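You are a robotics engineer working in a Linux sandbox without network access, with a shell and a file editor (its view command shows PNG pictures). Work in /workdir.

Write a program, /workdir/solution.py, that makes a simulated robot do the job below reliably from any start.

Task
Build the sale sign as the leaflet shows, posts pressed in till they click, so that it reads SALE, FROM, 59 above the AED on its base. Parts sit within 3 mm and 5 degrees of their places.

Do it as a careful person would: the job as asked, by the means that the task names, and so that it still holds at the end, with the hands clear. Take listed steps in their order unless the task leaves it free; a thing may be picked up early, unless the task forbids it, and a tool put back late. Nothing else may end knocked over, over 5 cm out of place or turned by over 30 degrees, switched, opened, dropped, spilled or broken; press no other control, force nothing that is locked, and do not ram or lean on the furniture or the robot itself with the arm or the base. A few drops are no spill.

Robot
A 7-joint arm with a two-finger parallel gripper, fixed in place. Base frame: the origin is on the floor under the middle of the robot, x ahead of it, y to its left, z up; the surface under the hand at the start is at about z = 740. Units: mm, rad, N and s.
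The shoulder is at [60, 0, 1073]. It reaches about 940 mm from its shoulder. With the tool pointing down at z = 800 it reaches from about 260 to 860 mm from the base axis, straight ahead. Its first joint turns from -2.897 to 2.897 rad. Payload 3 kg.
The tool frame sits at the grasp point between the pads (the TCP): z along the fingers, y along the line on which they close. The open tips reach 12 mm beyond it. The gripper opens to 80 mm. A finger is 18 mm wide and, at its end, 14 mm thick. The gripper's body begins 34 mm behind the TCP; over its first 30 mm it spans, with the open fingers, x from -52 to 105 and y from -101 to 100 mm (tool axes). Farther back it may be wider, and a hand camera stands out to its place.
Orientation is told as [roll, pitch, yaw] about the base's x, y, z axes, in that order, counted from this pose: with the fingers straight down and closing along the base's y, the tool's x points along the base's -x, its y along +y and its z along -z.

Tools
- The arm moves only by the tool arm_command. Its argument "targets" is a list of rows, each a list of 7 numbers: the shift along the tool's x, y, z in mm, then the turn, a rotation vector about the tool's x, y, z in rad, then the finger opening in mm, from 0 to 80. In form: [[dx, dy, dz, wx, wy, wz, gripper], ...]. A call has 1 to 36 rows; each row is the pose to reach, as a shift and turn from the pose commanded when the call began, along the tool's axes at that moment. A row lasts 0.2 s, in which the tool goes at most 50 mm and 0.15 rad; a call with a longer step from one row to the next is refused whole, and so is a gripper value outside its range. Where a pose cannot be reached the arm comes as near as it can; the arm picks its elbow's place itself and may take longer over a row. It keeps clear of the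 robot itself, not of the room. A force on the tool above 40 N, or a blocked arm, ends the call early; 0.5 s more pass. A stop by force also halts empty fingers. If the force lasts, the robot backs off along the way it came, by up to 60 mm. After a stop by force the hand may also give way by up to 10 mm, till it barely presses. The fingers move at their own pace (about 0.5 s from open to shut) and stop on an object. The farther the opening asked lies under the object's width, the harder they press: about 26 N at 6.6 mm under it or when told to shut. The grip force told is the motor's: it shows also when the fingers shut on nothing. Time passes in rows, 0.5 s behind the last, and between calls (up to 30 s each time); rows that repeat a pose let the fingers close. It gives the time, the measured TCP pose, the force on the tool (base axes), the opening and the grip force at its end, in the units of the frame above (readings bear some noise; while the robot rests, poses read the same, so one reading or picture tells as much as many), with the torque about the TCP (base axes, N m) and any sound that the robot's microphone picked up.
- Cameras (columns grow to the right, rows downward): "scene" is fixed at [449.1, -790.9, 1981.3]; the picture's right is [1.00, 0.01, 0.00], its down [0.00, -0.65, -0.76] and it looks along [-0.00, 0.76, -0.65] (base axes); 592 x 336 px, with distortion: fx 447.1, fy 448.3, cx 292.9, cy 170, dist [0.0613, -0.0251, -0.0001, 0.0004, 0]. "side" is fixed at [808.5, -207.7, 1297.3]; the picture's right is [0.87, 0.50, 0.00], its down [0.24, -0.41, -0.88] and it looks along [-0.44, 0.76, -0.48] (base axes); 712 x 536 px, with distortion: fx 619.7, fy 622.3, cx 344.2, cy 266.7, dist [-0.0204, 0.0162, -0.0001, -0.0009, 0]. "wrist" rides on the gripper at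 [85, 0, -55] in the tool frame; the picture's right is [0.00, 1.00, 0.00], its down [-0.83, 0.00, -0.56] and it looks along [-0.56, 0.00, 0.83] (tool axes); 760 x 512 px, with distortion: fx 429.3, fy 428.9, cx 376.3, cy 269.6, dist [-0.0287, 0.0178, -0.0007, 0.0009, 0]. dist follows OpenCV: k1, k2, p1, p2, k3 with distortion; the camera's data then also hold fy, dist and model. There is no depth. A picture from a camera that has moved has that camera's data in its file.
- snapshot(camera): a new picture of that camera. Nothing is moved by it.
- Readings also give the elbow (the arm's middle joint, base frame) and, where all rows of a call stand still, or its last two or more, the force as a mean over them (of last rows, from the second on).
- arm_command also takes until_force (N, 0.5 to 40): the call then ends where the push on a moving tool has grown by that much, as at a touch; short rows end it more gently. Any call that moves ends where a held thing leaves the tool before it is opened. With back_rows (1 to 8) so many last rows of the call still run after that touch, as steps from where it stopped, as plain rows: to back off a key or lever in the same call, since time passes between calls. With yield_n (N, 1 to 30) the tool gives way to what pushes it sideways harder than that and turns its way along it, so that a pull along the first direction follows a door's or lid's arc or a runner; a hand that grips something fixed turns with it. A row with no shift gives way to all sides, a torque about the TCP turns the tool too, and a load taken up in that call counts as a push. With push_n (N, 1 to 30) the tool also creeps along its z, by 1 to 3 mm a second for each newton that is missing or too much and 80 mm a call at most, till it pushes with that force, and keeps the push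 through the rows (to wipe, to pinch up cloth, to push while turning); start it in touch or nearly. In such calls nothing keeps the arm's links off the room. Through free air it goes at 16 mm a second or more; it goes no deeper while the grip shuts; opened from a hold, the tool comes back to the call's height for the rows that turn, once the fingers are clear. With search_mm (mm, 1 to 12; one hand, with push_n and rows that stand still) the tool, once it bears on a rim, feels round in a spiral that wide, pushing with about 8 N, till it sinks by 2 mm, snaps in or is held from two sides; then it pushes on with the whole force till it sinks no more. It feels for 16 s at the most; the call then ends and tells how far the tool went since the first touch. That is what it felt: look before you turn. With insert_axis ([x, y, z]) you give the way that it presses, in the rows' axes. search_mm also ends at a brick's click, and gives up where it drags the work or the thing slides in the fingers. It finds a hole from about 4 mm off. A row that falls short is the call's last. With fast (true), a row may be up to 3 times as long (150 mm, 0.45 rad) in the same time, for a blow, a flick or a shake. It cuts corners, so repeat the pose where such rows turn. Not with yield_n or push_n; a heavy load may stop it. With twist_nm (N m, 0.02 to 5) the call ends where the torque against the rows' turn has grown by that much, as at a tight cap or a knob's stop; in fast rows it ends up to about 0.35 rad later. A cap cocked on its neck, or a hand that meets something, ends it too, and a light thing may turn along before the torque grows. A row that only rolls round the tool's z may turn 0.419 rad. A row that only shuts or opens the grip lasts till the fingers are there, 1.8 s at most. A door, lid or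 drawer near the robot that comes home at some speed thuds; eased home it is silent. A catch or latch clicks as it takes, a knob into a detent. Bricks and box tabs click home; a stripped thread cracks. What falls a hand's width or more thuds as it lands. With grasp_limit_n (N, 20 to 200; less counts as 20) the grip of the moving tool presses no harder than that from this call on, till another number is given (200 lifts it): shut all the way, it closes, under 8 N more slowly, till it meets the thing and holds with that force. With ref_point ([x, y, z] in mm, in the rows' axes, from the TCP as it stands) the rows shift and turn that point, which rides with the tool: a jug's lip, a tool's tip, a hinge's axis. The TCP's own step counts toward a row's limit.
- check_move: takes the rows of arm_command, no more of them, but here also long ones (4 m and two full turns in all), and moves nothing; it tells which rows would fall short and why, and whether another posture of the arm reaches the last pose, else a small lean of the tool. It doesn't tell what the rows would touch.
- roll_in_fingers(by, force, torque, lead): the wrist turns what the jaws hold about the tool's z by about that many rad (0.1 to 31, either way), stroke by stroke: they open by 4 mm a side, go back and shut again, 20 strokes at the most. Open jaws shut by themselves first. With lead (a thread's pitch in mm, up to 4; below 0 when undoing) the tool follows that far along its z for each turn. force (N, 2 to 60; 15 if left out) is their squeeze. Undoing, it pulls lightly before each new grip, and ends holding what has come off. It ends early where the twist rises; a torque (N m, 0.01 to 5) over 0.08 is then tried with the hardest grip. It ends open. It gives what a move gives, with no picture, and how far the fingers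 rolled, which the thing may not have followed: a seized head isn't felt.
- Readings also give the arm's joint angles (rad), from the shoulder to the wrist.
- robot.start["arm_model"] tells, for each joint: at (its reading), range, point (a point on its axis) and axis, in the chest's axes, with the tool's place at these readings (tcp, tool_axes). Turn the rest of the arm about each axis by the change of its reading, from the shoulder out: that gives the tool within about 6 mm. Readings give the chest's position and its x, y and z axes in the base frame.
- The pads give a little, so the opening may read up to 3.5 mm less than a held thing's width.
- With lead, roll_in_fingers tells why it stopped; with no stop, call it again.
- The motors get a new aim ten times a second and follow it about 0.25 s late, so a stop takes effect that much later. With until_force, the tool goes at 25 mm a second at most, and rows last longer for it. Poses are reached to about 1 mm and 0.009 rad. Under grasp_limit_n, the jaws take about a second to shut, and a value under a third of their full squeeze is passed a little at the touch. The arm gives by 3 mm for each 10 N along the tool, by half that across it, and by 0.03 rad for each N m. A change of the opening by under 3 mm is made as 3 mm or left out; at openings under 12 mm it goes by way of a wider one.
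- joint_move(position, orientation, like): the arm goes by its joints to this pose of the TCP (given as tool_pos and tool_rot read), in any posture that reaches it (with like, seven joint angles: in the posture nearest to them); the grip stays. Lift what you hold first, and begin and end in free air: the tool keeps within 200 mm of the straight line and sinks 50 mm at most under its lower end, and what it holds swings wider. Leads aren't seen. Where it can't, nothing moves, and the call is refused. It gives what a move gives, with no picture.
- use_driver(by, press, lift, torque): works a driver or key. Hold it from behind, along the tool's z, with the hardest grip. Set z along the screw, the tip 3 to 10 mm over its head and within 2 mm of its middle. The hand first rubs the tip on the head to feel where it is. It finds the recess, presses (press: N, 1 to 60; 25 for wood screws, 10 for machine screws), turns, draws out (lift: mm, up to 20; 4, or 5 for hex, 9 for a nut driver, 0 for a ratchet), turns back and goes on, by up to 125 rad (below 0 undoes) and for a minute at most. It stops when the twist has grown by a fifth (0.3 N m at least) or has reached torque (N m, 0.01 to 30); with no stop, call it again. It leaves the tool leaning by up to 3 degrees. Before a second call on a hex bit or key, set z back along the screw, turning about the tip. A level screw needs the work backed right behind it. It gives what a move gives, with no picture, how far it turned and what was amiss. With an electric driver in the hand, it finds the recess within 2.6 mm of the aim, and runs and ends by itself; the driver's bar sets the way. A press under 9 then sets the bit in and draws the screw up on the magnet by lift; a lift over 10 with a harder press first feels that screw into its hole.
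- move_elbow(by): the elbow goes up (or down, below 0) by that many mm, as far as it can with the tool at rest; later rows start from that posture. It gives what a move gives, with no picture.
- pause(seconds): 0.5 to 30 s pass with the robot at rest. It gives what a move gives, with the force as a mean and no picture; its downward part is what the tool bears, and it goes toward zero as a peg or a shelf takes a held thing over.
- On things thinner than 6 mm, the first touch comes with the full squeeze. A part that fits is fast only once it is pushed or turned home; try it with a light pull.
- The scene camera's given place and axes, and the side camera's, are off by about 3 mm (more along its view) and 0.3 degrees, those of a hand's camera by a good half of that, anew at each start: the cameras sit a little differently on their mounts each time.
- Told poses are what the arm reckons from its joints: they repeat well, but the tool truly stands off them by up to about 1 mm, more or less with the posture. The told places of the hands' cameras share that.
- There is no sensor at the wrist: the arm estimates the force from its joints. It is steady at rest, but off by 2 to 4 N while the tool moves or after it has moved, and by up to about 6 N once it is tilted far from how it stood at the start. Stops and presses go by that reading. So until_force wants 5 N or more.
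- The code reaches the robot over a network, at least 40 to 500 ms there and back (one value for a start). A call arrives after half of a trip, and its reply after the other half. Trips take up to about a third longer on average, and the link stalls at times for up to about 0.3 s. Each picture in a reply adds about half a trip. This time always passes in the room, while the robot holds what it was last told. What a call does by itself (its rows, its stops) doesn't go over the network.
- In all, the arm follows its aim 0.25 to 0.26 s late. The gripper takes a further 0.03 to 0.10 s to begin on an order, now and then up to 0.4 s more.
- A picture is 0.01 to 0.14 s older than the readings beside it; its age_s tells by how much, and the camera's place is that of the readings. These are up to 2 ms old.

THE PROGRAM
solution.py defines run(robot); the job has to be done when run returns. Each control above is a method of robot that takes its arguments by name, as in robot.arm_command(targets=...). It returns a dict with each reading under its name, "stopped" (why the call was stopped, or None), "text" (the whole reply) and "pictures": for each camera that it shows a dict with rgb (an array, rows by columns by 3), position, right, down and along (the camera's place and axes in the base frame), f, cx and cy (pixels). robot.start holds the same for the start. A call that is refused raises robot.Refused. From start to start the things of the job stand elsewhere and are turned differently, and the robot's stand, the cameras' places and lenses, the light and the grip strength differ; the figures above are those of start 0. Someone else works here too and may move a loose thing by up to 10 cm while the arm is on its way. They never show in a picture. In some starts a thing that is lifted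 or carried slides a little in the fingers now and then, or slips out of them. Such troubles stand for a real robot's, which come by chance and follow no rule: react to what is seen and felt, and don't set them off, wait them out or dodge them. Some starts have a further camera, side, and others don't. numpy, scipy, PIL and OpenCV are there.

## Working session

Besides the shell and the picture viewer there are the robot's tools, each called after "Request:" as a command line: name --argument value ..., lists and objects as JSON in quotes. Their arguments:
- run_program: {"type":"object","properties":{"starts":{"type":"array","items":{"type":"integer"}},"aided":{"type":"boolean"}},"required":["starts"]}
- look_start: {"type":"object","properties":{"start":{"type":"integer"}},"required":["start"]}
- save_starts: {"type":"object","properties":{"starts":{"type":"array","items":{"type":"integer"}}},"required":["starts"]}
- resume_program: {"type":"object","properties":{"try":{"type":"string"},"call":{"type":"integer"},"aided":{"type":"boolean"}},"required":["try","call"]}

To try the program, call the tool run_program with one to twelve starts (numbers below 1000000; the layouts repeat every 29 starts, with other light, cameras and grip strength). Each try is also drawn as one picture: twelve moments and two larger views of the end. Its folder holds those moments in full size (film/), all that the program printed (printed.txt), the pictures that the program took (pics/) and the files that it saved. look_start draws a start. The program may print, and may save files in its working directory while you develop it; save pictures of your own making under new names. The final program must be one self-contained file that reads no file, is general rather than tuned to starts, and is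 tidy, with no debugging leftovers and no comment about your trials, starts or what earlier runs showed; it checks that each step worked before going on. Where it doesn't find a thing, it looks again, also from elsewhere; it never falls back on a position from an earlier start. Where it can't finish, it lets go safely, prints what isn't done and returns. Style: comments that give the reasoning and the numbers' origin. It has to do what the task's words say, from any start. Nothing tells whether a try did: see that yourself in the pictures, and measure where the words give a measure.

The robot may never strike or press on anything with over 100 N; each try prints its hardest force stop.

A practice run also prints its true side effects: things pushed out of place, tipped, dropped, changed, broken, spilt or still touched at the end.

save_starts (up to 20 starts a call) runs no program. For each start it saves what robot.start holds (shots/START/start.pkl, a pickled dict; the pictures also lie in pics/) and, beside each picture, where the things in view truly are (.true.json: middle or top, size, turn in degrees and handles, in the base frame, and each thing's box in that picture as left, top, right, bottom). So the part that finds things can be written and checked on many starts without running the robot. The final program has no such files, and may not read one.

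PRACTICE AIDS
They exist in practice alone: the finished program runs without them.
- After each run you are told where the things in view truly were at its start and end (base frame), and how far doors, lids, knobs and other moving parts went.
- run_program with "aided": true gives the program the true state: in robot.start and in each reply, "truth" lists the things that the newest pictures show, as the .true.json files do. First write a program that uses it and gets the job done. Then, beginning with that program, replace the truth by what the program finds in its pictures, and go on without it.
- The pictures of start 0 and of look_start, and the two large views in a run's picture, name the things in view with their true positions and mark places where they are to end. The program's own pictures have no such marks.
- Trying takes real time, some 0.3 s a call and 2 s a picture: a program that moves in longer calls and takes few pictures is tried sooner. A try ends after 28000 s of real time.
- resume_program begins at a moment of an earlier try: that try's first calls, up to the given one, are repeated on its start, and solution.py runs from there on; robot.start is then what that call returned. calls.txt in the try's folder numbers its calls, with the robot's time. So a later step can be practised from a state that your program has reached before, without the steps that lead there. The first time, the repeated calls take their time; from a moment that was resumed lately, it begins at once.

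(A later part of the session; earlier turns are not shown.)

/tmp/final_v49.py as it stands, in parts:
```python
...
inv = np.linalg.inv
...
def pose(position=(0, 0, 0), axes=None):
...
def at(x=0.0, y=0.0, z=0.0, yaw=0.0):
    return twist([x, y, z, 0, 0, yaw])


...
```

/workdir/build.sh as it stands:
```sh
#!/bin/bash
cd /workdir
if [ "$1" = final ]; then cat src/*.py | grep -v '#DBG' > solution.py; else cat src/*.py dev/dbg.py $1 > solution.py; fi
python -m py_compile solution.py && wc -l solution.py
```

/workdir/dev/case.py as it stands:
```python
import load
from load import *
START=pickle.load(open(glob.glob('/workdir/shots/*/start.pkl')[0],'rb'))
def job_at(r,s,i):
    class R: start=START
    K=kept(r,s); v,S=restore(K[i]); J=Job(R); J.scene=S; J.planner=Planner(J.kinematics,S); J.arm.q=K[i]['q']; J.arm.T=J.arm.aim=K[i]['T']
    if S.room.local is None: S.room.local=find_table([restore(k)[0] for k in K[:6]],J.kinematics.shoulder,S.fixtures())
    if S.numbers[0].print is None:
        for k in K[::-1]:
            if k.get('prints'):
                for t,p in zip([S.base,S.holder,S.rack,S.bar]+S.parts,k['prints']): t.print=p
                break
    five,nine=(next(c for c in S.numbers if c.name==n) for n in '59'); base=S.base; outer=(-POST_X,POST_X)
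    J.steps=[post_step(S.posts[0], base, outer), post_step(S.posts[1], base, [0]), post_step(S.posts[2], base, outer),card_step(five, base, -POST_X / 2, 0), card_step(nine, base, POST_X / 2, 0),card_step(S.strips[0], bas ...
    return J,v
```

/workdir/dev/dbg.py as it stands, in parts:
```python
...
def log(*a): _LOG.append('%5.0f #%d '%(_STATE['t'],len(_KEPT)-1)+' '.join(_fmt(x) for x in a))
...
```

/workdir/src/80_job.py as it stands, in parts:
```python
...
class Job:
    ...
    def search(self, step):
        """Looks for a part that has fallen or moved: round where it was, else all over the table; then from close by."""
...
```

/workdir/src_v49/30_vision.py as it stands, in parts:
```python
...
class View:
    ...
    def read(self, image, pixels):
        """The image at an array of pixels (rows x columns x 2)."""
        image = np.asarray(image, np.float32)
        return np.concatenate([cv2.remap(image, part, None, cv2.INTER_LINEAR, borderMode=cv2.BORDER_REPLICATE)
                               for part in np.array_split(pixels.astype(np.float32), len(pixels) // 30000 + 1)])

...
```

```bash
cd /workdir; ls runs/050_start151/pics | tail -12; tail -32 runs/050_start151/calls.txt | cut -c1-200; cat dev/raw.py
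```

```text
307_wrist.json
307_wrist.png
309_wrist.json
309_wrist.png
311_wrist.json
311_wrist.png
319_wrist.json
319_wrist.png
322_wrist.json
322_wrist.png
325_wrist.json
325_wrist.png
256 421.1 s joint_move
257 422.2 s pause
258 422.2 s snapshot
259 424.6 s arm_command
260 424.6 s snapshot
261 426.2 s arm_command
262 428.4 s arm_command
263 428.5 s snapshot
264 430.3 s arm_command
265 433.1 s joint_move
266 435.9 s joint_move
267 435.9 s snapshot
268 444.6 s arm_command
269 444.7 s snapshot
270 446.1 s arm_command
271 446.2 s snapshot
272 448.2 s arm_command
273 448.2 s snapshot
274 449.6 s arm_command
275 450.6 s arm_command
276 451.4 s arm_command
277 452.6 s arm_command
278 454.8 s joint_move
279 457.1 s joint_move
280 458.1 s pause
281 458.2 s snapshot
282 459.4 s joint_move
283 460.5 s pause
284 460.6 s snapshot
285 461.7 s joint_move
286 462.8 s pause
287 462.9 s snapshot
# raw.py run start cols width x0,y0,x1,y1 pic pic ...
import sys,glob,cv2,numpy as np
r,s,cols,w=map(int,sys.argv[1:5]); x0,y0,x1,y1=map(int,sys.argv[5].split(','))
ims=[]
for n in sys.argv[6:]:
    im=cv2.imread(f'/workdir/runs/{r:03d}_start{s}/pics/{int(n):03d}_wrist.png')[y0:y1,x0:x1]
    im=cv2.resize(im,(w,int(w*im.shape[0]/im.shape[1])),interpolation=cv2.INTER_CUBIC)
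    cv2.putText(im,n,(5,18),0,0.6,(0,255,255),2); ims.append(im)
while len(ims)%cols: ims.append(ims[0]*0)
cv2.imwrite('/workdir/v/sheet.png',np.vstack([np.hstack(ims[i:i+cols]) for i in range(0,len(ims),cols)]))
```

View /workdir/runs/050_start151/film.png

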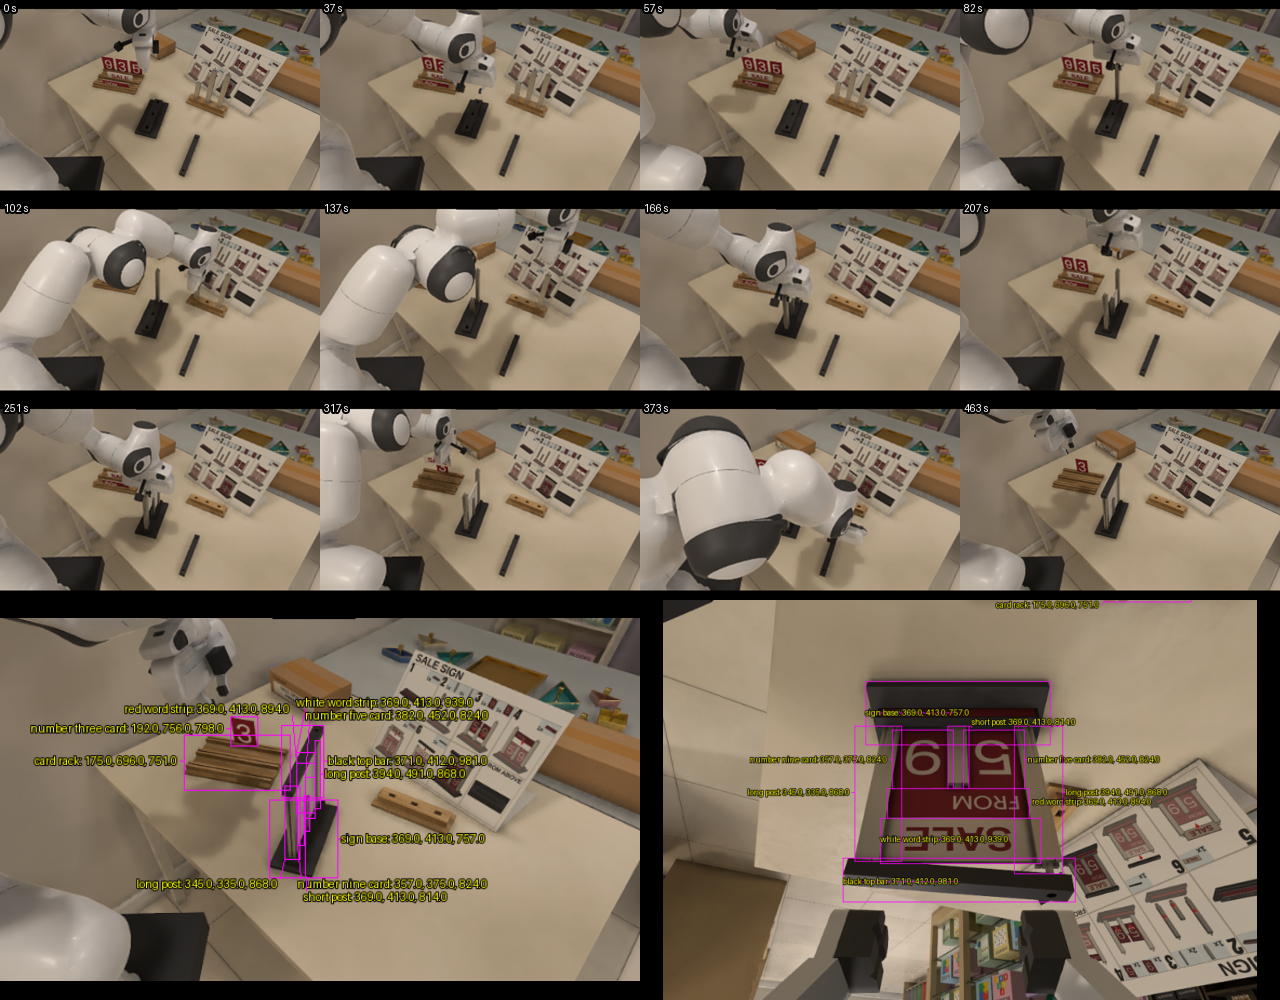

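```bash
cd /workdir; ls runs/050_start151/pics | grep png | tail -22 | tr '\n' ' '; python dev/raw.py 50 151 3 530 130,100,660,512 $(ls runs/050_start151/pics | grep wrist.png | tail -9 | cut -c1-3); sed -n 232,256p runs/050_start151/calls.txt
```

```text
241_wrist.png 246_wrist.png 253_wrist.png 261_wrist.png 263_wrist.png 266_wrist.png 273_wrist.png 276_wrist.png 279_wrist.png 283_wrist.png 286_wrist.png 289_wrist.png 295_wrist.png 297_wrist.png 300_wrist.png 304_wrist.png 307_wrist.png 309_wrist.png 311_wrist.png 319_wrist.png 322_wrist.png 325_wrist.png 232 368.8 s snapshot
233 370.7 s arm_command
234 372.8 s pause
235 373.8 s arm_command
236 379.4 s joint_move
237 380.4 s pause
238 380.5 s snapshot
239 383.3 s joint_move
240 384.4 s pause
241 384.4 s snapshot
242 389.0 s joint_move
243 390.0 s pause
244 390.1 s snapshot
245 397.0 s joint_move
246 398.1 s pause
247 398.2 s snapshot
248 400.7 s joint_move
249 401.8 s pause
250 401.9 s snapshot
251 405.9 s joint_move
252 407.0 s pause
253 407.1 s snapshot
254 413.2 s arm_command
255 417.3 s joint_move
256 421.1 s joint_move
```

View /workdir/v/sheet.png

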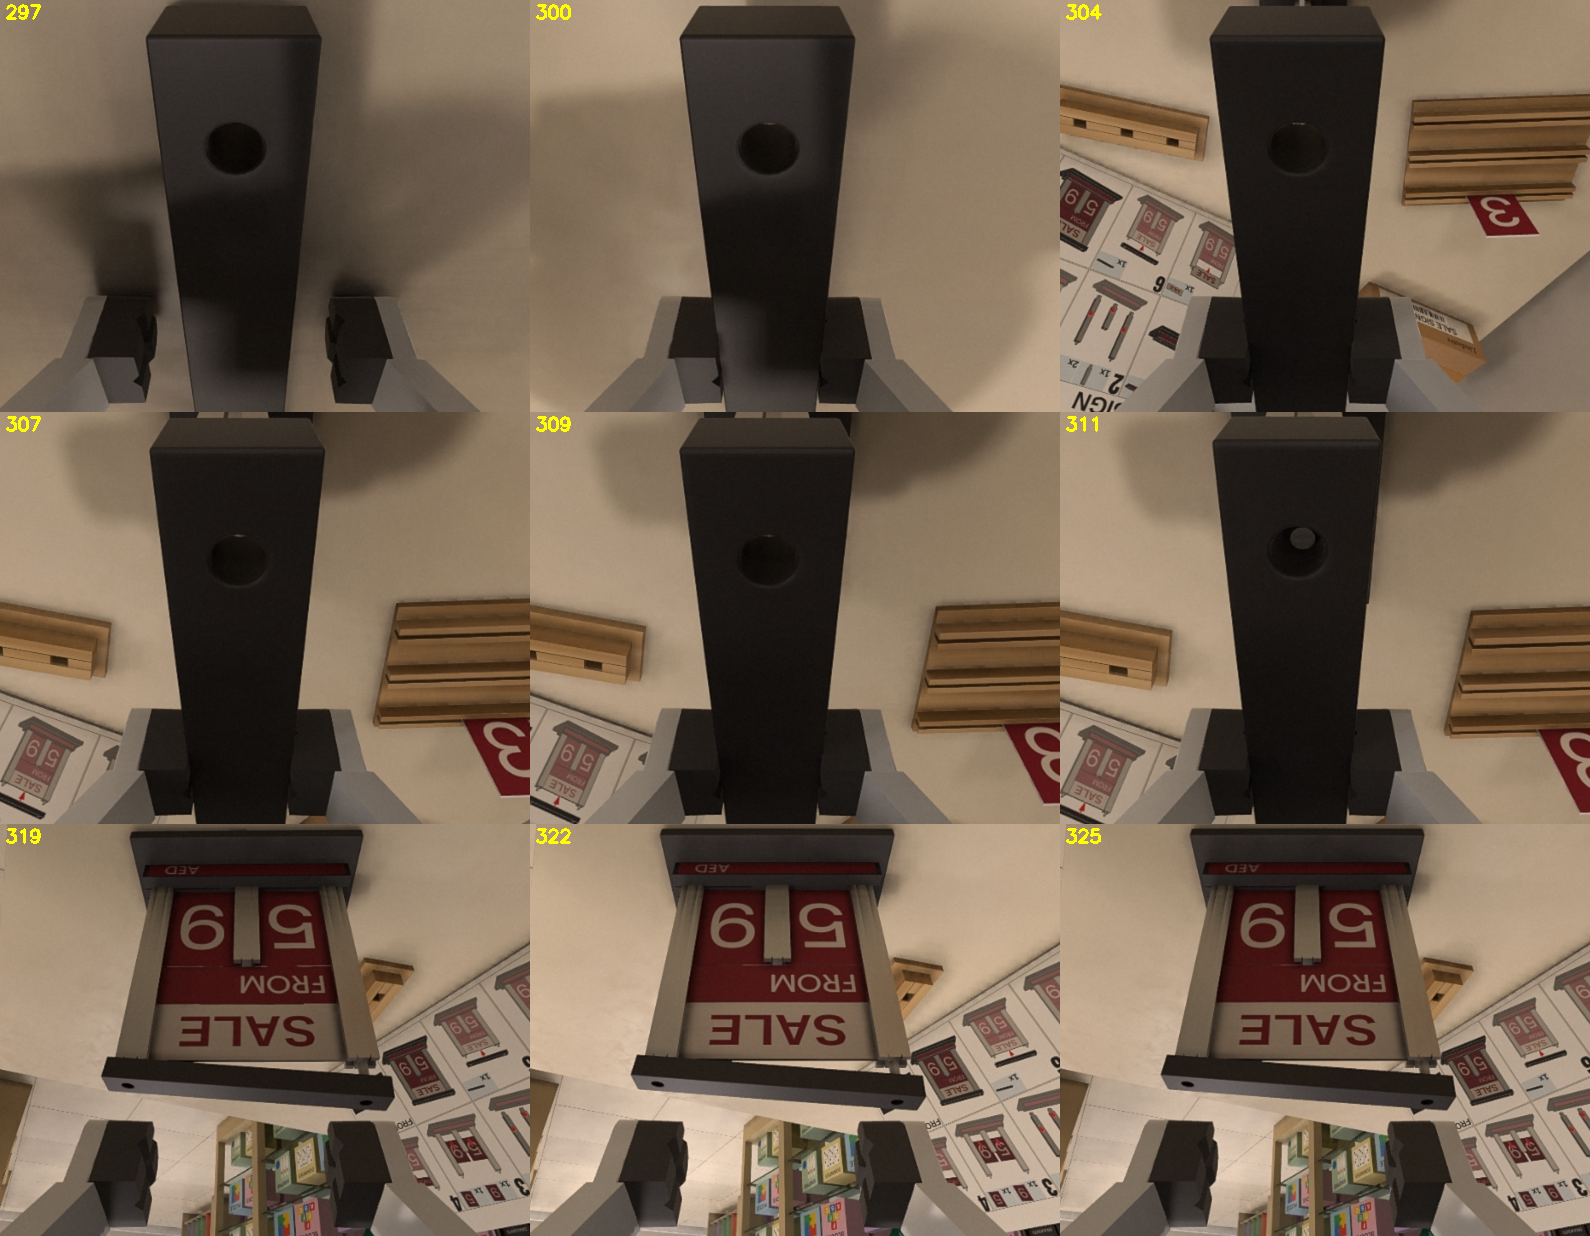

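```bash
cd /workdir; cat dev/mkres.py; cat > solution.py <<'EOF'
import numpy as np
def run(robot):
    s=robot.start
    print({k:s[k] for k in ('time_s','tool_pos','tool_rot','contact_force','torque','opening','stopped') if k in s})
    print(s['text'][:900])
    for cam in ('scene','wrist'):
        r=robot.snapshot(camera=cam)
        for t in r.get('truth',[]):
            if 'bar' in t['name'] or 'base' in t['name'] or 'long' in t['name']: print(cam,{k:t[k] for k in t if k in('name','centre','yaw','tilt')})
EOF
python - <<'EOF'
import json,numpy as np
from scipy.spatial.transform import Rotation as R
import importlib.util,sys
sp=importlib.util.spec_from_file_location('S','/tmp/final_v49.py'); S=importlib.util.module_from_spec(sp); sp.loader.exec_module(S)
np.set_printoptions(precision=2,suppress=True)
B=S.at(369,413,740,np.radians(-108))
for n in (304,307,309,311):
    j=json.load(open(f'/workdir/runs/050_start151/pics/{n}_wrist.json'))
    T=S.pose(j['position'],np.array([j['right'],j['down'],j['along']]).T)@S.inv(S.CAMERA)
    L=S.inv(B)@T; print(n,L[:3,3],R.from_matrix(L[:3,:3]@S.FINGERS_DOWN).as_euler('xyz')*1e3)
EOF
```

```text
# writes /tmp/r.py: a dev-only run() that takes up a logged try at picture i, for use with resume_program
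import sys,pickle,base64,glob
r,s,i=map(int,sys.argv[1:4]); K=pickle.load(open(glob.glob(f'/workdir/runs/{r:03d}_start{s}')[0]+'/kept.pkl','rb')); k=dict(K[i]); k.pop('pic'); k.pop('truth')
k['prints']=next((x['prints'] for x in K[::-1] if x.get('prints')),None)
start=pickle.load(open(glob.glob('/workdir/shots/*/start.pkl')[0],'rb'))
open('/tmp/r.py','w').write('''
import base64
_K=_pk.loads(base64.b64decode(%r))
def _survey(self):
    k=_K; S=self.scene; every=[S.base,S.holder,S.rack,S.bar]+S.parts
    for t,(n,on,local,held) in zip(every,k['state']): t.name,t.on,t.local,t.held=n,None if on is None else every[on],local,False
    S.leaflet=Thing('leaflet',LEAFLET,k['leaflet'][1]); S.room.local=k['room']; self.mount=k['mount']
    for t,p in zip(every,k.get('prints') or []): t.print=p
    for t,f in zip(every,k['flags']): t.lost,t.read=f
    self.done=[t for t in every if t.on is S.base]; self.arm.grip=0.0 if self.arm.opening<2 else self.arm.opening
    return True
Job.survey=_survey; Job.read_cards=Job.arrange=lambda self: True
_adv=Job.advance
Job.advance=lambda self,step,later: step.part in self.done or _adv(self,step,later)
_PLAN.update(%s)
'''%(base64.b64encode(pickle.dumps(k)),sys.argv[4] if len(sys.argv)>4 else ''))
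304 [ 29.73  -1.2  468.46] [    2.61     5.22 -3138.28]
307 [ 30.08  -1.52 268.65] [    3.1      5.34 -3135.88]
309 [ 29.18   0.63 260.73] [  -5.8     2.06 3138.54]
311 [ 28.75   0.99 247.06] [  -5.3   -12.36 3140.2 ]
```

Request:
resume_program --try "runs/050_start151" --call 272 --aided true

```text
start 151: the program ran to its end; ended at 448 s after 2 calls; force stops 0; side effects: sign bar is still touched; picture: runs/051_start151/film.png
truly, at the start (base frame, mm): sign base middle [369.0, 413.0, 757.0], turned -108.0 degrees; number nine card middle [111.0, 781.0, 798.0], turned -16.0 degrees; number five card middle [274.0, 735.0, 798.0], turned -16.0 degrees; red word strip middle [168.0, 635.0, 768.0], turned -16.0 degrees; white word strip middle [185.0, 692.0, 773.0], turned -16.0 degrees; black top bar middle [523.0, 216.0, 748.0], turned 64.0 degrees; long post middle [641.0, 492.0, 862.0], turned -32.0 degrees; short post middle [590.0, 524.0, 809.0], turned -32.0 degrees; long post middle [691.0, 461.0, 862.0], turned -32.0 degrees; post holder middle [641.0, 492.0, 754.0], turned -32.0 degrees; card rack middle [176.0, 697.0, 751.0], turned -16.0 degrees; number three card middle [193.0, 758.0, 798.0], turned -16.0 degrees
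truly, at the end (base frame, mm): sign base middle [369.0, 413.0, 757.0], turned -108.0 degrees; number nine card middle [357.0, 375.0, 824.0], turned -108.0 degrees; number five card middle [382.0, 452.0, 824.0], turned -108.0 degrees; red word strip middle [369.0, 413.0, 894.0], turned -108.0 degrees; white word strip middle [369.0, 413.0, 939.0], turned -108.0 degrees; black top bar middle [371.0, 412.0, 982.0], turned -109.0 degrees; long post middle [394.0, 490.0, 868.0], turned 72.0 degrees; short post middle [369.0, 413.0, 814.0], turned 72.0 degrees; long post middle [345.0, 335.0, 868.0], turned 72.0 degrees; post holder middle [640.0, 492.0, 754.0], turned -32.0 degrees; card rack middle [175.0, 696.0, 751.0], turned -16.0 degrees; number three card middle [192.0, 756.0, 798.0], turned -16.0 degrees
{'time_s': 448.2, 'tool_pos': [361.7, 386.0, 987.2], 'tool_rot': [-0.005, -0.014, 1.255], 'contact_force': [-0.6, 0.5, 4.9], 'torque': [0.39, 0.0, 0.13], 'opening': 21.6, 'stopped': None}
time_s: 448.2
tool_pos: [361.7, 386.0, 987.2]
tool_rot: [-0.005, -0.014, 1.255]
contact_force: [-0.6, 0.5, 4.9]
torque: [0.39, 0.0, 0.13]
opening: 21.6
finger_force: 34.0
joint angles: [0.88, -0.066, 0.028, 2.384, 0.002, 0.808, -0.349]
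elbow: [97.2, 49.0, 1394.0]
joints allow a turn about the tool's z of: [2.443, -3.316]
chest position: [-0.1, -0.0, 1073.1]
chest axes: [[1.0, 0.0, 0.0001], [0.0, 1.0, 0.0], [-0.0001, 0.0, 1.0]]
scene {'name': 'sign base', 'centre': [369.0, 413.0, 757.0], 'yaw': -108.0, 'tilt': 0}
scene {'name': 'black top bar', 'centre': [371.0, 412.0, 982.0], 'yaw': -109.0, 'tilt': 3}
scene {'name': 'long post', 'centre': [394.0, 490.0, 868.0], 'yaw': 72.0, 'tilt': 0}
scene {'name': 'long post', 'centre': [345.0, 335.0, 868.0], 'yaw': 72.0, 'tilt': 0}
wrist {'name': 'sign base', 'centre': [369.0, 413.0, 757.0], 'yaw': -108.0, 'tilt': 0}
wrist {'name': 'black top bar', 'centre': [371.0, 412.0, 982.0], 'yaw': -109.0, 'tilt': 3}
wrist {'name': 'long post', 'centre': [394.0, 490.0, 868.0], 'yaw': 72.0, 'tilt': 0}
wrist {'name': 'long post', 'centre': [345.0, 335.0, 868.0], 'yaw': 72.0, 'tilt': 0}
```

```bash
cd /workdir; cp /tmp/final_v49.py solution.py; python dev/raw.py 50 151 3 530 0,0,760,512 304 307 309; for s in 124 125 127 128 131 133; do echo "-- $s"; sed -n '/== top bar/,$p' runs/048_start$s/log.txt | grep -v " way " | cut -c1-130 | head -24; done
```

```text
-- 124
  457 #63 == top bar
  457 #63 plan base 3.85 [-50.0 0.00 15.0] [0.15 0.00 -0.99] [0.00 0.00 226.0] [-0.05 0.14 -0.99]
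  463 #64 check top bar 0.86 [0.99 -0.55 0.00 0.00 0.00 0.70]
  469 #65 grasp off [-0.74 0.60 -0.34 1.87 -5.05 -0.67] 21.80
  471 #66 held (0.37 0.64) [-0.05 -0.27 8.89]
  471 #66 load 0.64 [-0.05 -0.15 -0.27 0.00 8.89 0.00] 1.07
  477 #67 held (0.39 0.66) [-0.09 -0.22 9.01]
  477 #67 load 0.66 [-0.09 -0.15 -0.22 0.00 9.01 0.00] 1.12
  482 #68 held (0.47 0.68) [-0.22 -0.15 8.16]
  482 #68 load 0.68 [-0.22 -0.15 -0.15 0.00 8.16 0.00] 1.06
  482 #68 check base 0.71 [-0.29 -0.27 0.00 0.00 0.00 2.86]
  482 #68 off [0.33 -0.43 7.25 -0.56 11.8 -2.49]
  484 #69 check base 0.60 [-0.21 -0.26 0.00 0.00 0.00 -0.17]
  484 #69 off [0.37 -0.04 2.85 -0.42 0.59 -2.55]
  487 #70 unmoved 0.96
  490 #70 down [0.00 0.00] True 0.89 0.00
  498 #71 check base 0.79 [0.16 0.61 0.00 0.00 0.00 -2.23]
  498 #71 seated top bar 0.90 0.87
  498 #71 slide card rack [8.83 35.0 0.00] 38 [0.00 0.00 -1.00]
  511 #72 check card rack 0.97 [0.19 -0.29 0.00 0.00 0.00 -0.10]
  521 #72 slid [166.3 666.8 769.4] [-0.10 -0.60 -1.40] 20.40
  530 #73 locate card rack 0.75
  530 #73 found again card rack [-0.29 -0.04 0.00]
  537 #74 check base 0.79 [0.13 -0.26 0.00 0.00 0.00 0.14]
-- 125
  356 #66 == top bar
  356 #66 plan base 1.56 [-28.0 0.00 15.0] [0.00 0.00 -1.00] [0.00 0.00 226.0] [0.00 0.00 -1.00]
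  366 #67 check top bar 0.69 [-0.01 -0.02 0.00 0.00 0.00 -0.58]
  370 #68 grasp off [-0.88 -0.69 -0.32 3.01 -1.33 2.23] 21.60
  372 #69 held (0.48 0.49) [-0.02 1.20 -5.19]
  372 #69 load 0.48 [0.23 0.22 -0.45 0.00 6.89 0.00] 1.01
  379 #70 held (0.63 0.50) [0.02 1.11 -4.16]
  379 #70 load 0.63 [0.23 0.22 -0.48 0.00 11.1 0.00] 1.32
  386 #71 held (0.57 0.54) [0.06 1.12 -1.48]
  386 #71 load 0.57 [0.22 0.22 -0.37 0.00 9.46 0.00] 1.11
  386 #71 check base 0.86 [-0.20 -0.86 0.00 0.00 0.00 -3.83]
  386 #71 off [-0.83 0.24 6.94 -2.22 15.3 7.28]
  388 #72 check base 0.88 [0.05 -0.23 0.00 0.00 0.00 -2.30]
  388 #72 off [-0.11 -0.26 3.21 2.50 -8.15 1.51]
  390 #73 unmoved 1.00
  391 #73 down [0.00 0.00] True 0.80 0.00
  398 #74 check base 0.72 [-0.08 1.10 0.00 0.00 0.00 4.03]
  398 #74 seated top bar 1.00 0.85
  398 #74 slide card rack [21.4 45.0 0.00] 38 [0.00 0.00 -1.00]
  405 #75 check card rack 0.97 [-0.44 -0.28 0.00 0.00 0.00 -3.26]
  414 #75 slid [306.5 657.2 769.7] [-1.70 -1.70 1.80] 20.40
  421 #76 locate card rack 0.74
  421 #76 found again card rack [-0.83 -1.24 0.00]
  428 #77 check base 0.71 [0.18 -0.19 0.00 0.00 0.00 -2.52]
-- 127
  420 #65 == top bar
  420 #65 plan base 1.19 [-28.0 0.00 15.0] [0.00 0.00 -1.00] [0.00 0.00 226.0] [0.00 0.00 -1.00]
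  429 #66 check top bar 0.79 [-0.24 -0.20 0.00 0.00 0.00 -4.40]
  435 #67 grasp off [0.08 0.53 -0.27 1.73 -0.82 -0.31] 21.50
  437 #68 held (0.49 0.62) [-0.12 -0.60 -11.3]
  437 #68 load 0.62 [-0.12 -0.39 -0.60 0.00 -11.3 0.00] 2.08
  446 #69 held (0.65 0.59) [-0.17 -0.30 -8.80]
  446 #69 load 0.65 [-0.22 -0.39 0.16 0.00 -4.93 0.00] 0.70
  449 #70 held (0.68 0.68) [-0.23 0.00 -7.45]
  449 #70 load 0.68 [-0.26 -0.39 0.26 0.00 -5.30 0.00] 0.82
  449 #70 check base 0.87 [-0.18 -0.48 0.00 0.00 0.00 -0.95]
  449 #70 off [0.85 0.03 7.83 -1.49 -7.47 6.22]
  451 #71 check base 0.86 [-0.05 -0.40 0.00 0.00 0.00 -2.23]
  451 #71 off [0.27 0.03 3.34 -2.83 3.09 -0.96]
  454 #72 unmoved 1.00
  457 #72 down [0.00 0.00] True -0.40 0.00
  466 #73 check base 0.80 [0.34 0.72 0.00 0.00 0.00 1.82]
  466 #73 seated top bar 0.95 0.94
  469 #74 check base 0.80 [-0.01 -0.01 0.00 0.00 0.00 0.04]
  469 #74 seated 5 (0.93 -2)
  469 #74 seated 9 (0.92 -2)
  469 #74 seated FROM (0.92 0)
  469 #74 seated SALE (0.93 -2)
  469 #74 seated top bar 0.96 0.94
-- 128
  340 #63 == top bar
  340 #63 plan base 1.18 [-28.0 0.00 15.0] [0.00 0.00 -1.00] [0.00 0.00 226.0] [0.00 0.00 -1.00]
  345 #64 check top bar 0.76 [0.22 0.31 0.00 0.00 0.00 -0.40]
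  349 #65 grasp off [-0.65 -0.86 -0.35 3.30 0.60 1.20] 21.60
  351 #66 held (0.70 0.76) [-0.08 -0.29 -10.3]
  351 #66 load 0.70 [-0.12 -0.27 -0.05 0.00 -4.22 0.00] 0.67
  357 #67 held (0.74 0.74) [-0.15 -0.19 -7.71]
  357 #67 load 0.74 [-0.16 -0.27 -0.01 0.00 -5.60 0.00] 0.81
  366 #68 held (0.84 0.84) [-0.15 -0.18 -7.77]
  366 #68 load 0.84 [-0.17 -0.27 -0.02 0.00 -5.77 0.00] 0.84
  366 #68 check base 0.85 [-0.02 0.16 0.00 0.00 0.00 2.53]
  366 #68 off [-0.23 -0.53 8.46 0.98 -7.29 -3.51]
  368 #69 check base 0.82 [-0.06 -0.31 0.00 0.00 0.00 -1.45]
  368 #69 off [-0.17 -0.45 2.94 -5.37 -0.92 -2.16]
  370 #70 unmoved 0.99
  372 #70 down [0.00 0.00] True -0.20 0.00
  381 #71 check base 0.76 [0.13 0.38 0.00 0.00 0.00 -2.27]
  381 #71 seated top bar 0.97 0.31
  384 #72 check base 0.74 [0.01 0.03 0.00 0.00 0.00 0.11]
  384 #72 seated 5 (0.94 -2)
  384 #72 seated 9 (0.94 0)
  384 #72 seated FROM (0.85 0)
  384 #72 seated SALE (0.95 0)
  384 #72 seated top bar 0.96 0.30
-- 131
  355 #67 == top bar
  355 #67 plan base 1.12 [28.0 -0.00 15.0] [0.00 0.00 -1.00] [0.00 0.00 226.0] [0.00 0.00 -1.00]
  377 #68 check top bar 0.71 [0.33 0.37 0.00 0.00 0.00 -1.37]
  381 #69 grasp off [1.20 -0.14 -0.26 -0.00 -4.33 -0.38] 21.60
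  383 #70 held (0.81 0.55) [-0.40 -0.96 -27.4]
  383 #70 load 0.81 [-0.86 0.14 0.23 0.00 3.45 -0.00] 1.10
  390 #71 held (0.56 0.43) [-0.11 3.27 91.4]
  390 #71 load 0.56 [-0.68 0.14 -0.34 0.00 5.33 0.00] 1.00
  402 #72 held (0.48 0.37) [-0.03 3.70 99.0]
  402 #72 load 0.48 [-0.64 0.14 -0.50 0.00 5.99 -0.00] 1.14
  402 #72 check base 0.77 [-0.24 -0.55 0.00 0.00 0.00 -6.14]
  402 #72 off [0.68 -0.36 8.51 0.79 -6.23 6.73]
  404 #73 check base 0.84 [-0.30 0.10 0.00 0.00 0.00 -0.10]
  404 #73 off [-0.37 0.40 2.43 1.13 -6.99 -1.77]
  406 #74 unmoved 0.95
  408 #74 down [0.00 0.00] True 0.85 0.00
  416 #75 check base 0.75 [0.18 0.37 0.00 0.00 0.00 4.38]
  416 #75 seated top bar 0.97 0.49
  419 #76 check base 0.70 [0.16 -0.14 0.00 0.00 0.00 0.74]
  419 #76 seated 5 (0.97 -2)
  419 #76 seated 9 (0.97 -2)
  419 #76 seated FROM (0.95 0)
  419 #76 seated SALE (0.94 0)
  419 #76 seated top bar 0.97 0.38
-- 133
  358 #66 == top bar
  358 #66 plan base 2.43 [28.0 -0.00 15.0] [-0.15 0.00 -0.99] [0.00 0.00 226.0] [0.01 0.15 -0.99]
  373 #67 check top bar 0.73 [0.72 -0.08 0.00 0.00 0.00 0.53]
  377 #68 grasp off [-0.79 -0.63 -0.11 -2.87 0.55 -0.46] 21.60
  379 #69 held (0.78 0.76) [-0.47 0.27 -1.27]
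  379 #69 load 0.78 [-0.47 -0.52 0.33 0.00 -0.46 0.00] 0.79
  392 #70 held (0.76 0.70) [-0.45 0.12 -5.85]
  392 #70 load 0.76 [-0.45 -0.52 0.41 0.00 -0.44 0.00] 0.82
  405 #71 held (0.72 0.70) [-0.48 0.10 -6.13]
  405 #71 load 0.72 [-0.47 -0.52 0.41 0.00 -0.43 0.00] 0.83
  405 #71 check base 0.82 [-0.35 -0.50 0.00 0.00 0.00 11.7]
  405 #71 off [-1.34 0.87 7.18 -0.60 -0.31 -9.29]
  407 #72 check base 0.71 [0.06 0.03 0.00 0.00 0.00 -0.94]
  407 #72 off [-0.40 0.07 2.96 -0.40 -0.50 -0.03]
  409 #73 unmoved 0.90
  411 #73 down [0.00 0.00] True -0.24 0.00
  419 #74 check base 0.77 [0.03 0.26 0.00 0.00 0.00 -11.9]
  419 #74 seated top bar 0.97 0.57
  421 #75 check base 0.77 [-0.05 0.01 0.00 0.00 0.00 0.91]
  421 #75 seated 5 (0.94 -2)
  421 #75 seated 9 (0.94 -2)
  421 #75 seated FROM (0.90 0)
  421 #75 seated SALE (0.96 0)
  421 #75 seated top bar 0.98 0.44
```

View /workdir/v/sheet.png

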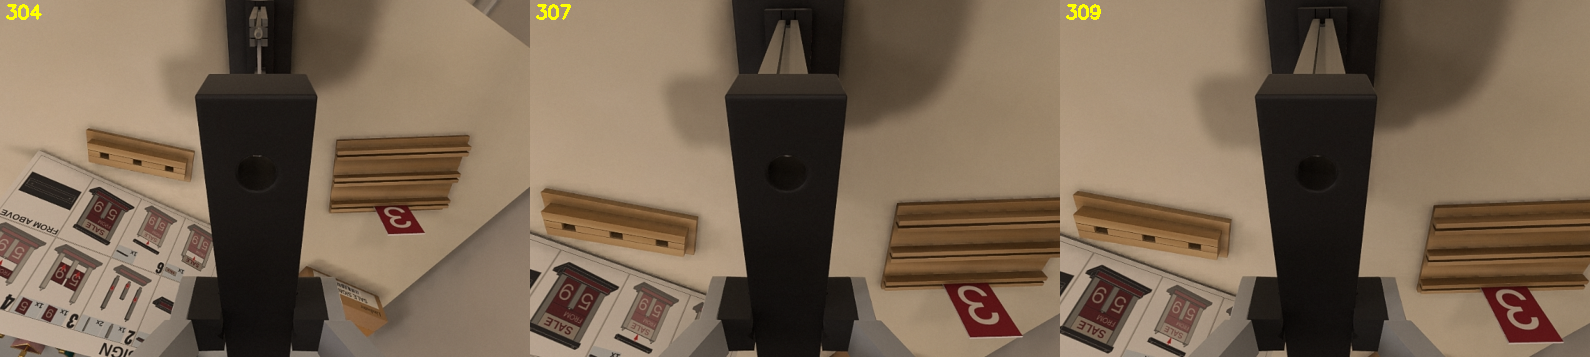

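```bash
cd /workdir; ./build.sh; cat > dev/st_bar.py <<'EOF'
import glob,re,numpy as np
rows=[]
for f in sorted(glob.glob('/workdir/runs/0[2-9]*_start*/log.txt')):
    L=open(f).read().split('== top bar')
    if len(L)<2: continue
    lines=L[-1].split('\n'); tot=np.zeros(3); g=None; n=0
    for l in lines:
        m=re.search(r'plan base \S+ \[(\S+) .*\] \[(\S+) (\S+) (\S+)\] \[',l)
        m2=re.search(r'check base (\S+) \[(.*)\]',l)
        if m2 and 'load' in ''.join(lines[:lines.index(l)]):
            v=np.array(m2.group(2).split(),float); tot+=v[[0,1,5]]; n+=1
        if 'unmoved' in l or ' down ' in l:
            rows.append((f[14:27],tot.copy(),n,l.strip()[-14:])); break
far=np.array([abs(t[1])+82*abs(t[2])/1e3 for _,t,_,_ in rows])
print(len(rows),'worst-pin change: pct',np.percentile(far,[50,75,90,97,100]).round(2))
print('yaw sd',np.std([t[2] for _,t,_,_ in rows]).round(1),'y mean/sd',np.mean([t[1] for _,t,_,_ in rows]).round(2),np.std([t[1] for _,t,_,_ in rows]).round(2),'x',np.std([t[0] for _,t,_,_ in rows]).round(2))
for i in np.argsort(-far)[:8]: print(rows[i])
EOF
python dev/st_bar.py; grep -h -E "seated top bar" runs/0[3-9]*/log.txt | awk '{print $6,$7}' | sort -n | awk 'NR<=8{print} END{print NR}'; grep -h -E "seated top bar" runs/0[3-9]*/log.txt | awk '{print $7,$6}' | sort -rn | head -12; ls runs/050_start151/pics | grep wrist.png | cut -c1-3 | tr '\n' ' '; cat runs/050_start151/pics/307_wrist.json | tr -d ' \n' | cut -c1-500
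```

```text
2390 solution.py
113 worst-pin change: pct [0.91 1.35 2.17 2.97 3.76]
yaw sd 6.3 y mean/sd -0.34 0.79 x 0.72
('048_start129/', array([ 3.72,  3.71, -0.63]), 2, '3 unmoved 0.99')
('029_start52/l', array([ 0.78, -2.15, 12.75]), 3, 'rue -0.70 0.00')
('025_start21/l', array([  1.16,   2.21, -10.85]), 2, 'lse -1.16 0.00')
('036_start76/l', array([ -0.46,  -1.79, -14.95]), 2, 'lse -0.90 0.00')
('028_start47/l', array([  0.9 ,  -1.44, -17.65]), 4, 'lse -0.94 0.00')
('043_start123/', array([ -0.56,  -1.64, -14.21]), 2, '4 unmoved 1.00')
('021_start6/lo', array([-0.14, -1.5 , 12.02]), 3, 'rue -0.08 0.00')
('020_start5/lo', array([ 1.33, -2.35, -1.03]), 3, 'rue -0.01 0.00')
0.61 2.20
0.61 2.20
0.66 0.78
0.83 0.66
0.83 0.81
0.86 0.99
0.87 0.90
0.90 0.87
109
2.20 0.61
2.20 0.61
1.34 1.00
1.31 0.91
1.28 1.00
1.28 0.97
1.28 0.91
1.21 0.96
1.20 0.99
1.20 0.99
1.18 0.95
1.17 0.96
000 001 005 009 012 016 019 024 028 032 035 040 047 049 053 057 060 062 072 075 078 082 085 087 089 100 102 106 110 113 115 117 119 121 133 135 138 142 144 146 149 157 162 164 167 172 174 176 178 180 189 194 196 199 202 205 207 209 217 221 223 226 231 233 235 237 241 246 253 261 263 266 273 276 279 283 286 289 295 297 300 304 307 309 311 319 322 325 {"position":[332.7,304.1,1063.7],"right":[-0.9528,0.3036,0.0031],"down":[0.2536,0.7902,0.5579],"along":[0.1669,0.5323,-0.8299],"f":429.3,"cx":376.3,"cy":269.6,"fy":428.9,"dist":[-0.0287,0.0178,-0.0007,0.0009,0],"model":"radial","age_s":0.053}
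```

```bash
cd /workdir/dev; sed -n 1,40p t_s.py; cat > st_base.py <<'EOF'
import glob,re,numpy as np,collections
D=collections.defaultdict(list)
for f in sorted(glob.glob('/workdir/runs/0[34]*_start*/log.txt')):
    L=open(f).read()
    if '== first long post' not in L or 'base is not' in L or 'locate base' in L.split('== first long post')[1]: continue
    tot=np.zeros(3); step=None; held=False
    for l in L.split('== first long post')[1].split('\n'):
        if '==' in l: step=l.split('== ')[1]
        if ' load ' in l: held=True
        if ' down ' in l: held=False
        m=re.search(r'check base (\S+) \[(.*)\]',l)
        if m:
            tot+=np.array(m.group(2).split(),float)[[0,1,5]]
            D[(step or 'first long post','held' if held else 'front')].append(tot.copy())
for k,v in D.items():
    v=np.array(v); print(k,len(v),'median',np.median(v,0).round(2),'robust sd',(1.48*np.median(abs(v-np.median(v,0)),0)).round(2),'p95',np.percentile(abs(v),95,axis=0).round(1))
EOF
python st_base.py
```

```text
from case import *
r,s=map(int,sys.argv[1:3]); name=sys.argv[3]
for a in sys.argv[4:]:
    I=list(map(int,a.split(','))); K=kept(r,s); views=[restore(K[i])[0] for i in I]; S=restore(K[I[-1]])[1]
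    part=next(p for p in S.parts+[S.bar] if p.name==name); last=part.T; part.on=None; part.local=None; part.held=False
    S.review(views,part); t=time.time(); sh=find_fallen(views,part,S.things(),[last])
    print(a,round(sh,2),carry(part.T,(part.shape.low+part.shape.high)/2).round(1),part.T[2,:3].round(2),np.degrees(yaw_of(part.T)).round(1),round(time.time()-t,1))
    sheet([draw(v,[part],S.things()) for v in views[:3]],'/workdir/v/sheet.png',3,560,I[:3])
('first long post', 'held') 207 median [-0.03 -0.01 -0.28] robust sd [0.49 0.24 0.58] p95 [0.9 0.6 2. ]
('short post', 'held') 166 median [-0.11  0.03 -0.25] robust sd [0.48 0.28 0.81] p95 [1.1 1.1 7.6]
('second long post', 'held') 203 median [ 0.    0.06 -0.18] robust sd [0.64 0.44 1.69] p95 [1.3 1.2 7.1]
('5', 'held') 147 median [ 0.07 -0.02 -0.54] robust sd [0.36 0.36 1.73] p95 [1.5 1.2 6.3]
('5', 'front') 56 median [-0.09  0.34 -1.44] robust sd [0.36 0.36 2.67] p95 [1.  1.5 7.9]
('9', 'held') 139 median [ 0.04  0.05 -0.23] robust sd [0.31 0.24 2.12] p95 [0.9 1.3 6.2]
('9', 'front') 55 median [ 0.01  0.48 -0.39] robust sd [0.41 0.41 2.84] p95 [1.1 1.7 7.4]
('FROM', 'held') 140 median [-0.04  0.03 -0.63] robust sd [0.46 0.35 2.05] p95 [1.5 1.5 8. ]
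('FROM', 'front') 65 median [-0.02  0.62  0.36] robust sd [0.4  0.44 3.37] p95 [1.  1.7 8.9]
('SALE', 'held') 121 median [-0.06  0.09 -0.28] robust sd [0.41 0.24 2.26] p95 [1.  1.5 6.7]
('SALE', 'front') 55 median [ 0.04  0.62 -0.03] robust sd [0.37 0.41 3.3 ] p95 [0.9 2.  7.1]
('top bar', 'held') 116 median [-0.04  0.07 -0.68] robust sd [0.54 0.59 5.99] p95 [ 2.3  2.4 11.3]
('top bar', 'front') 109 median [ 0.1   0.73 -0.14] robust sd [0.43 0.56 3.63] p95 [2.  3.1 7.5]
('second long post', 'front') 2 median [-1.09  1.82  0.85] robust sd [0.93 1.83 2.67] p95 [1.7 2.9 2.6]
('first long post', 'front') 2 median [-0.45  1.1  -7.89] robust sd [ 0.95  0.2  12.91] p95 [ 1.   1.2 15.8]
('short post', 'front') 1 median [-0.57  0.31 -2.28] robust sd [0. 0. 0.] p95 [0.6 0.3 2.3]
```

```bash
cd /workdir/dev; cat case.py | head -40; grep -h -E "seated (5|9|FROM|SALE) [0-9]" ../runs/0[2-9]*/log.txt | awk '{print $5,$6}' | sort -n | awk 'NR<=6{print} END{print NR}'; grep -h "unmoved" ../runs/04*/log.txt | awk '{print $4}' | sort -n | awk 'NR<=14{printf "%s ",$1} END{print "of",NR}'; for f in ../runs/04*/log.txt; do grep -A3 -E "unmoved (-|0.[0-2])" $f | sed "s|^|${f:8:12} |" | cut -c1-130; done | head -50; sed -n '/== top bar/,$p' ../runs/048_start129/log.txt | grep -E "check base|off|seated"
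```

```text
import load
from load import *
START=pickle.load(open(glob.glob('/workdir/shots/*/start.pkl')[0],'rb'))
def job_at(r,s,i):
    class R: start=START
    K=kept(r,s); v,S=restore(K[i]); J=Job(R); J.scene=S; J.planner=Planner(J.kinematics,S); J.arm.q=K[i]['q']; J.arm.T=J.arm.aim=K[i]['T']
    if S.room.local is None: S.room.local=find_table([restore(k)[0] for k in K[:6]],J.kinematics.shoulder,S.fixtures())
    if S.numbers[0].print is None:
        for k in K[::-1]:
            if k.get('prints'):
                for t,p in zip([S.base,S.holder,S.rack,S.bar]+S.parts,k['prints']): t.print=p
                break
    five,nine=(next(c for c in S.numbers if c.name==n) for n in '59'); base=S.base; outer=(-POST_X,POST_X)
    J.steps=[post_step(S.posts[0], base, outer), post_step(S.posts[1], base, [0]), post_step(S.posts[2], base, outer),card_step(five, base, -POST_X / 2, 0), card_step(nine, base, POST_X / 2, 0),card_step(S.strips[0], base, 0, 100), card_step(S.strips[1], base, 0, 140), bar_step(S.bar, base)]
    return J,v
0.23 26
0.37 34
0.43 24
0.43 42
0.43 42
0.43 42
107
0.57 0.67 0.70 0.71 0.73 0.80 0.86 0.87 0.88 0.88 0.89 0.89 0.90 0.90 of 127
  505 #78 grasp off [-1.08 0.27 0.34 -1.44 -1.54 -2.86] 21.30
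  516 #81 check base 0.62 [3.57 3.73 0.00 0.00 0.00 -1.90]
  516 #81 off [2.20 3.38 7.18 -4.79 13.1 -1.92]
  517 #82 check base 0.70 [0.15 -0.02 0.00 0.00 0.00 1.27]
  517 #82 off [0.24 0.21 3.05 0.38 2.64 -2.84]
  530 #84 check base 0.67 [-0.42 1.23 0.00 0.00 0.00 -1.12]
  530 #84 seated top bar 0.91 0.98
  565 #87 check base 0.67 [0.28 0.07 0.00 0.00 0.00 0.58]
  565 #87 seated 5 (0.94 -2)
  565 #87 seated 9 (0.96 -2)
  565 #87 seated FROM (0.88 0)
  565 #87 seated SALE (0.96 0)
  565 #87 seated top bar 0.96 1.17
```

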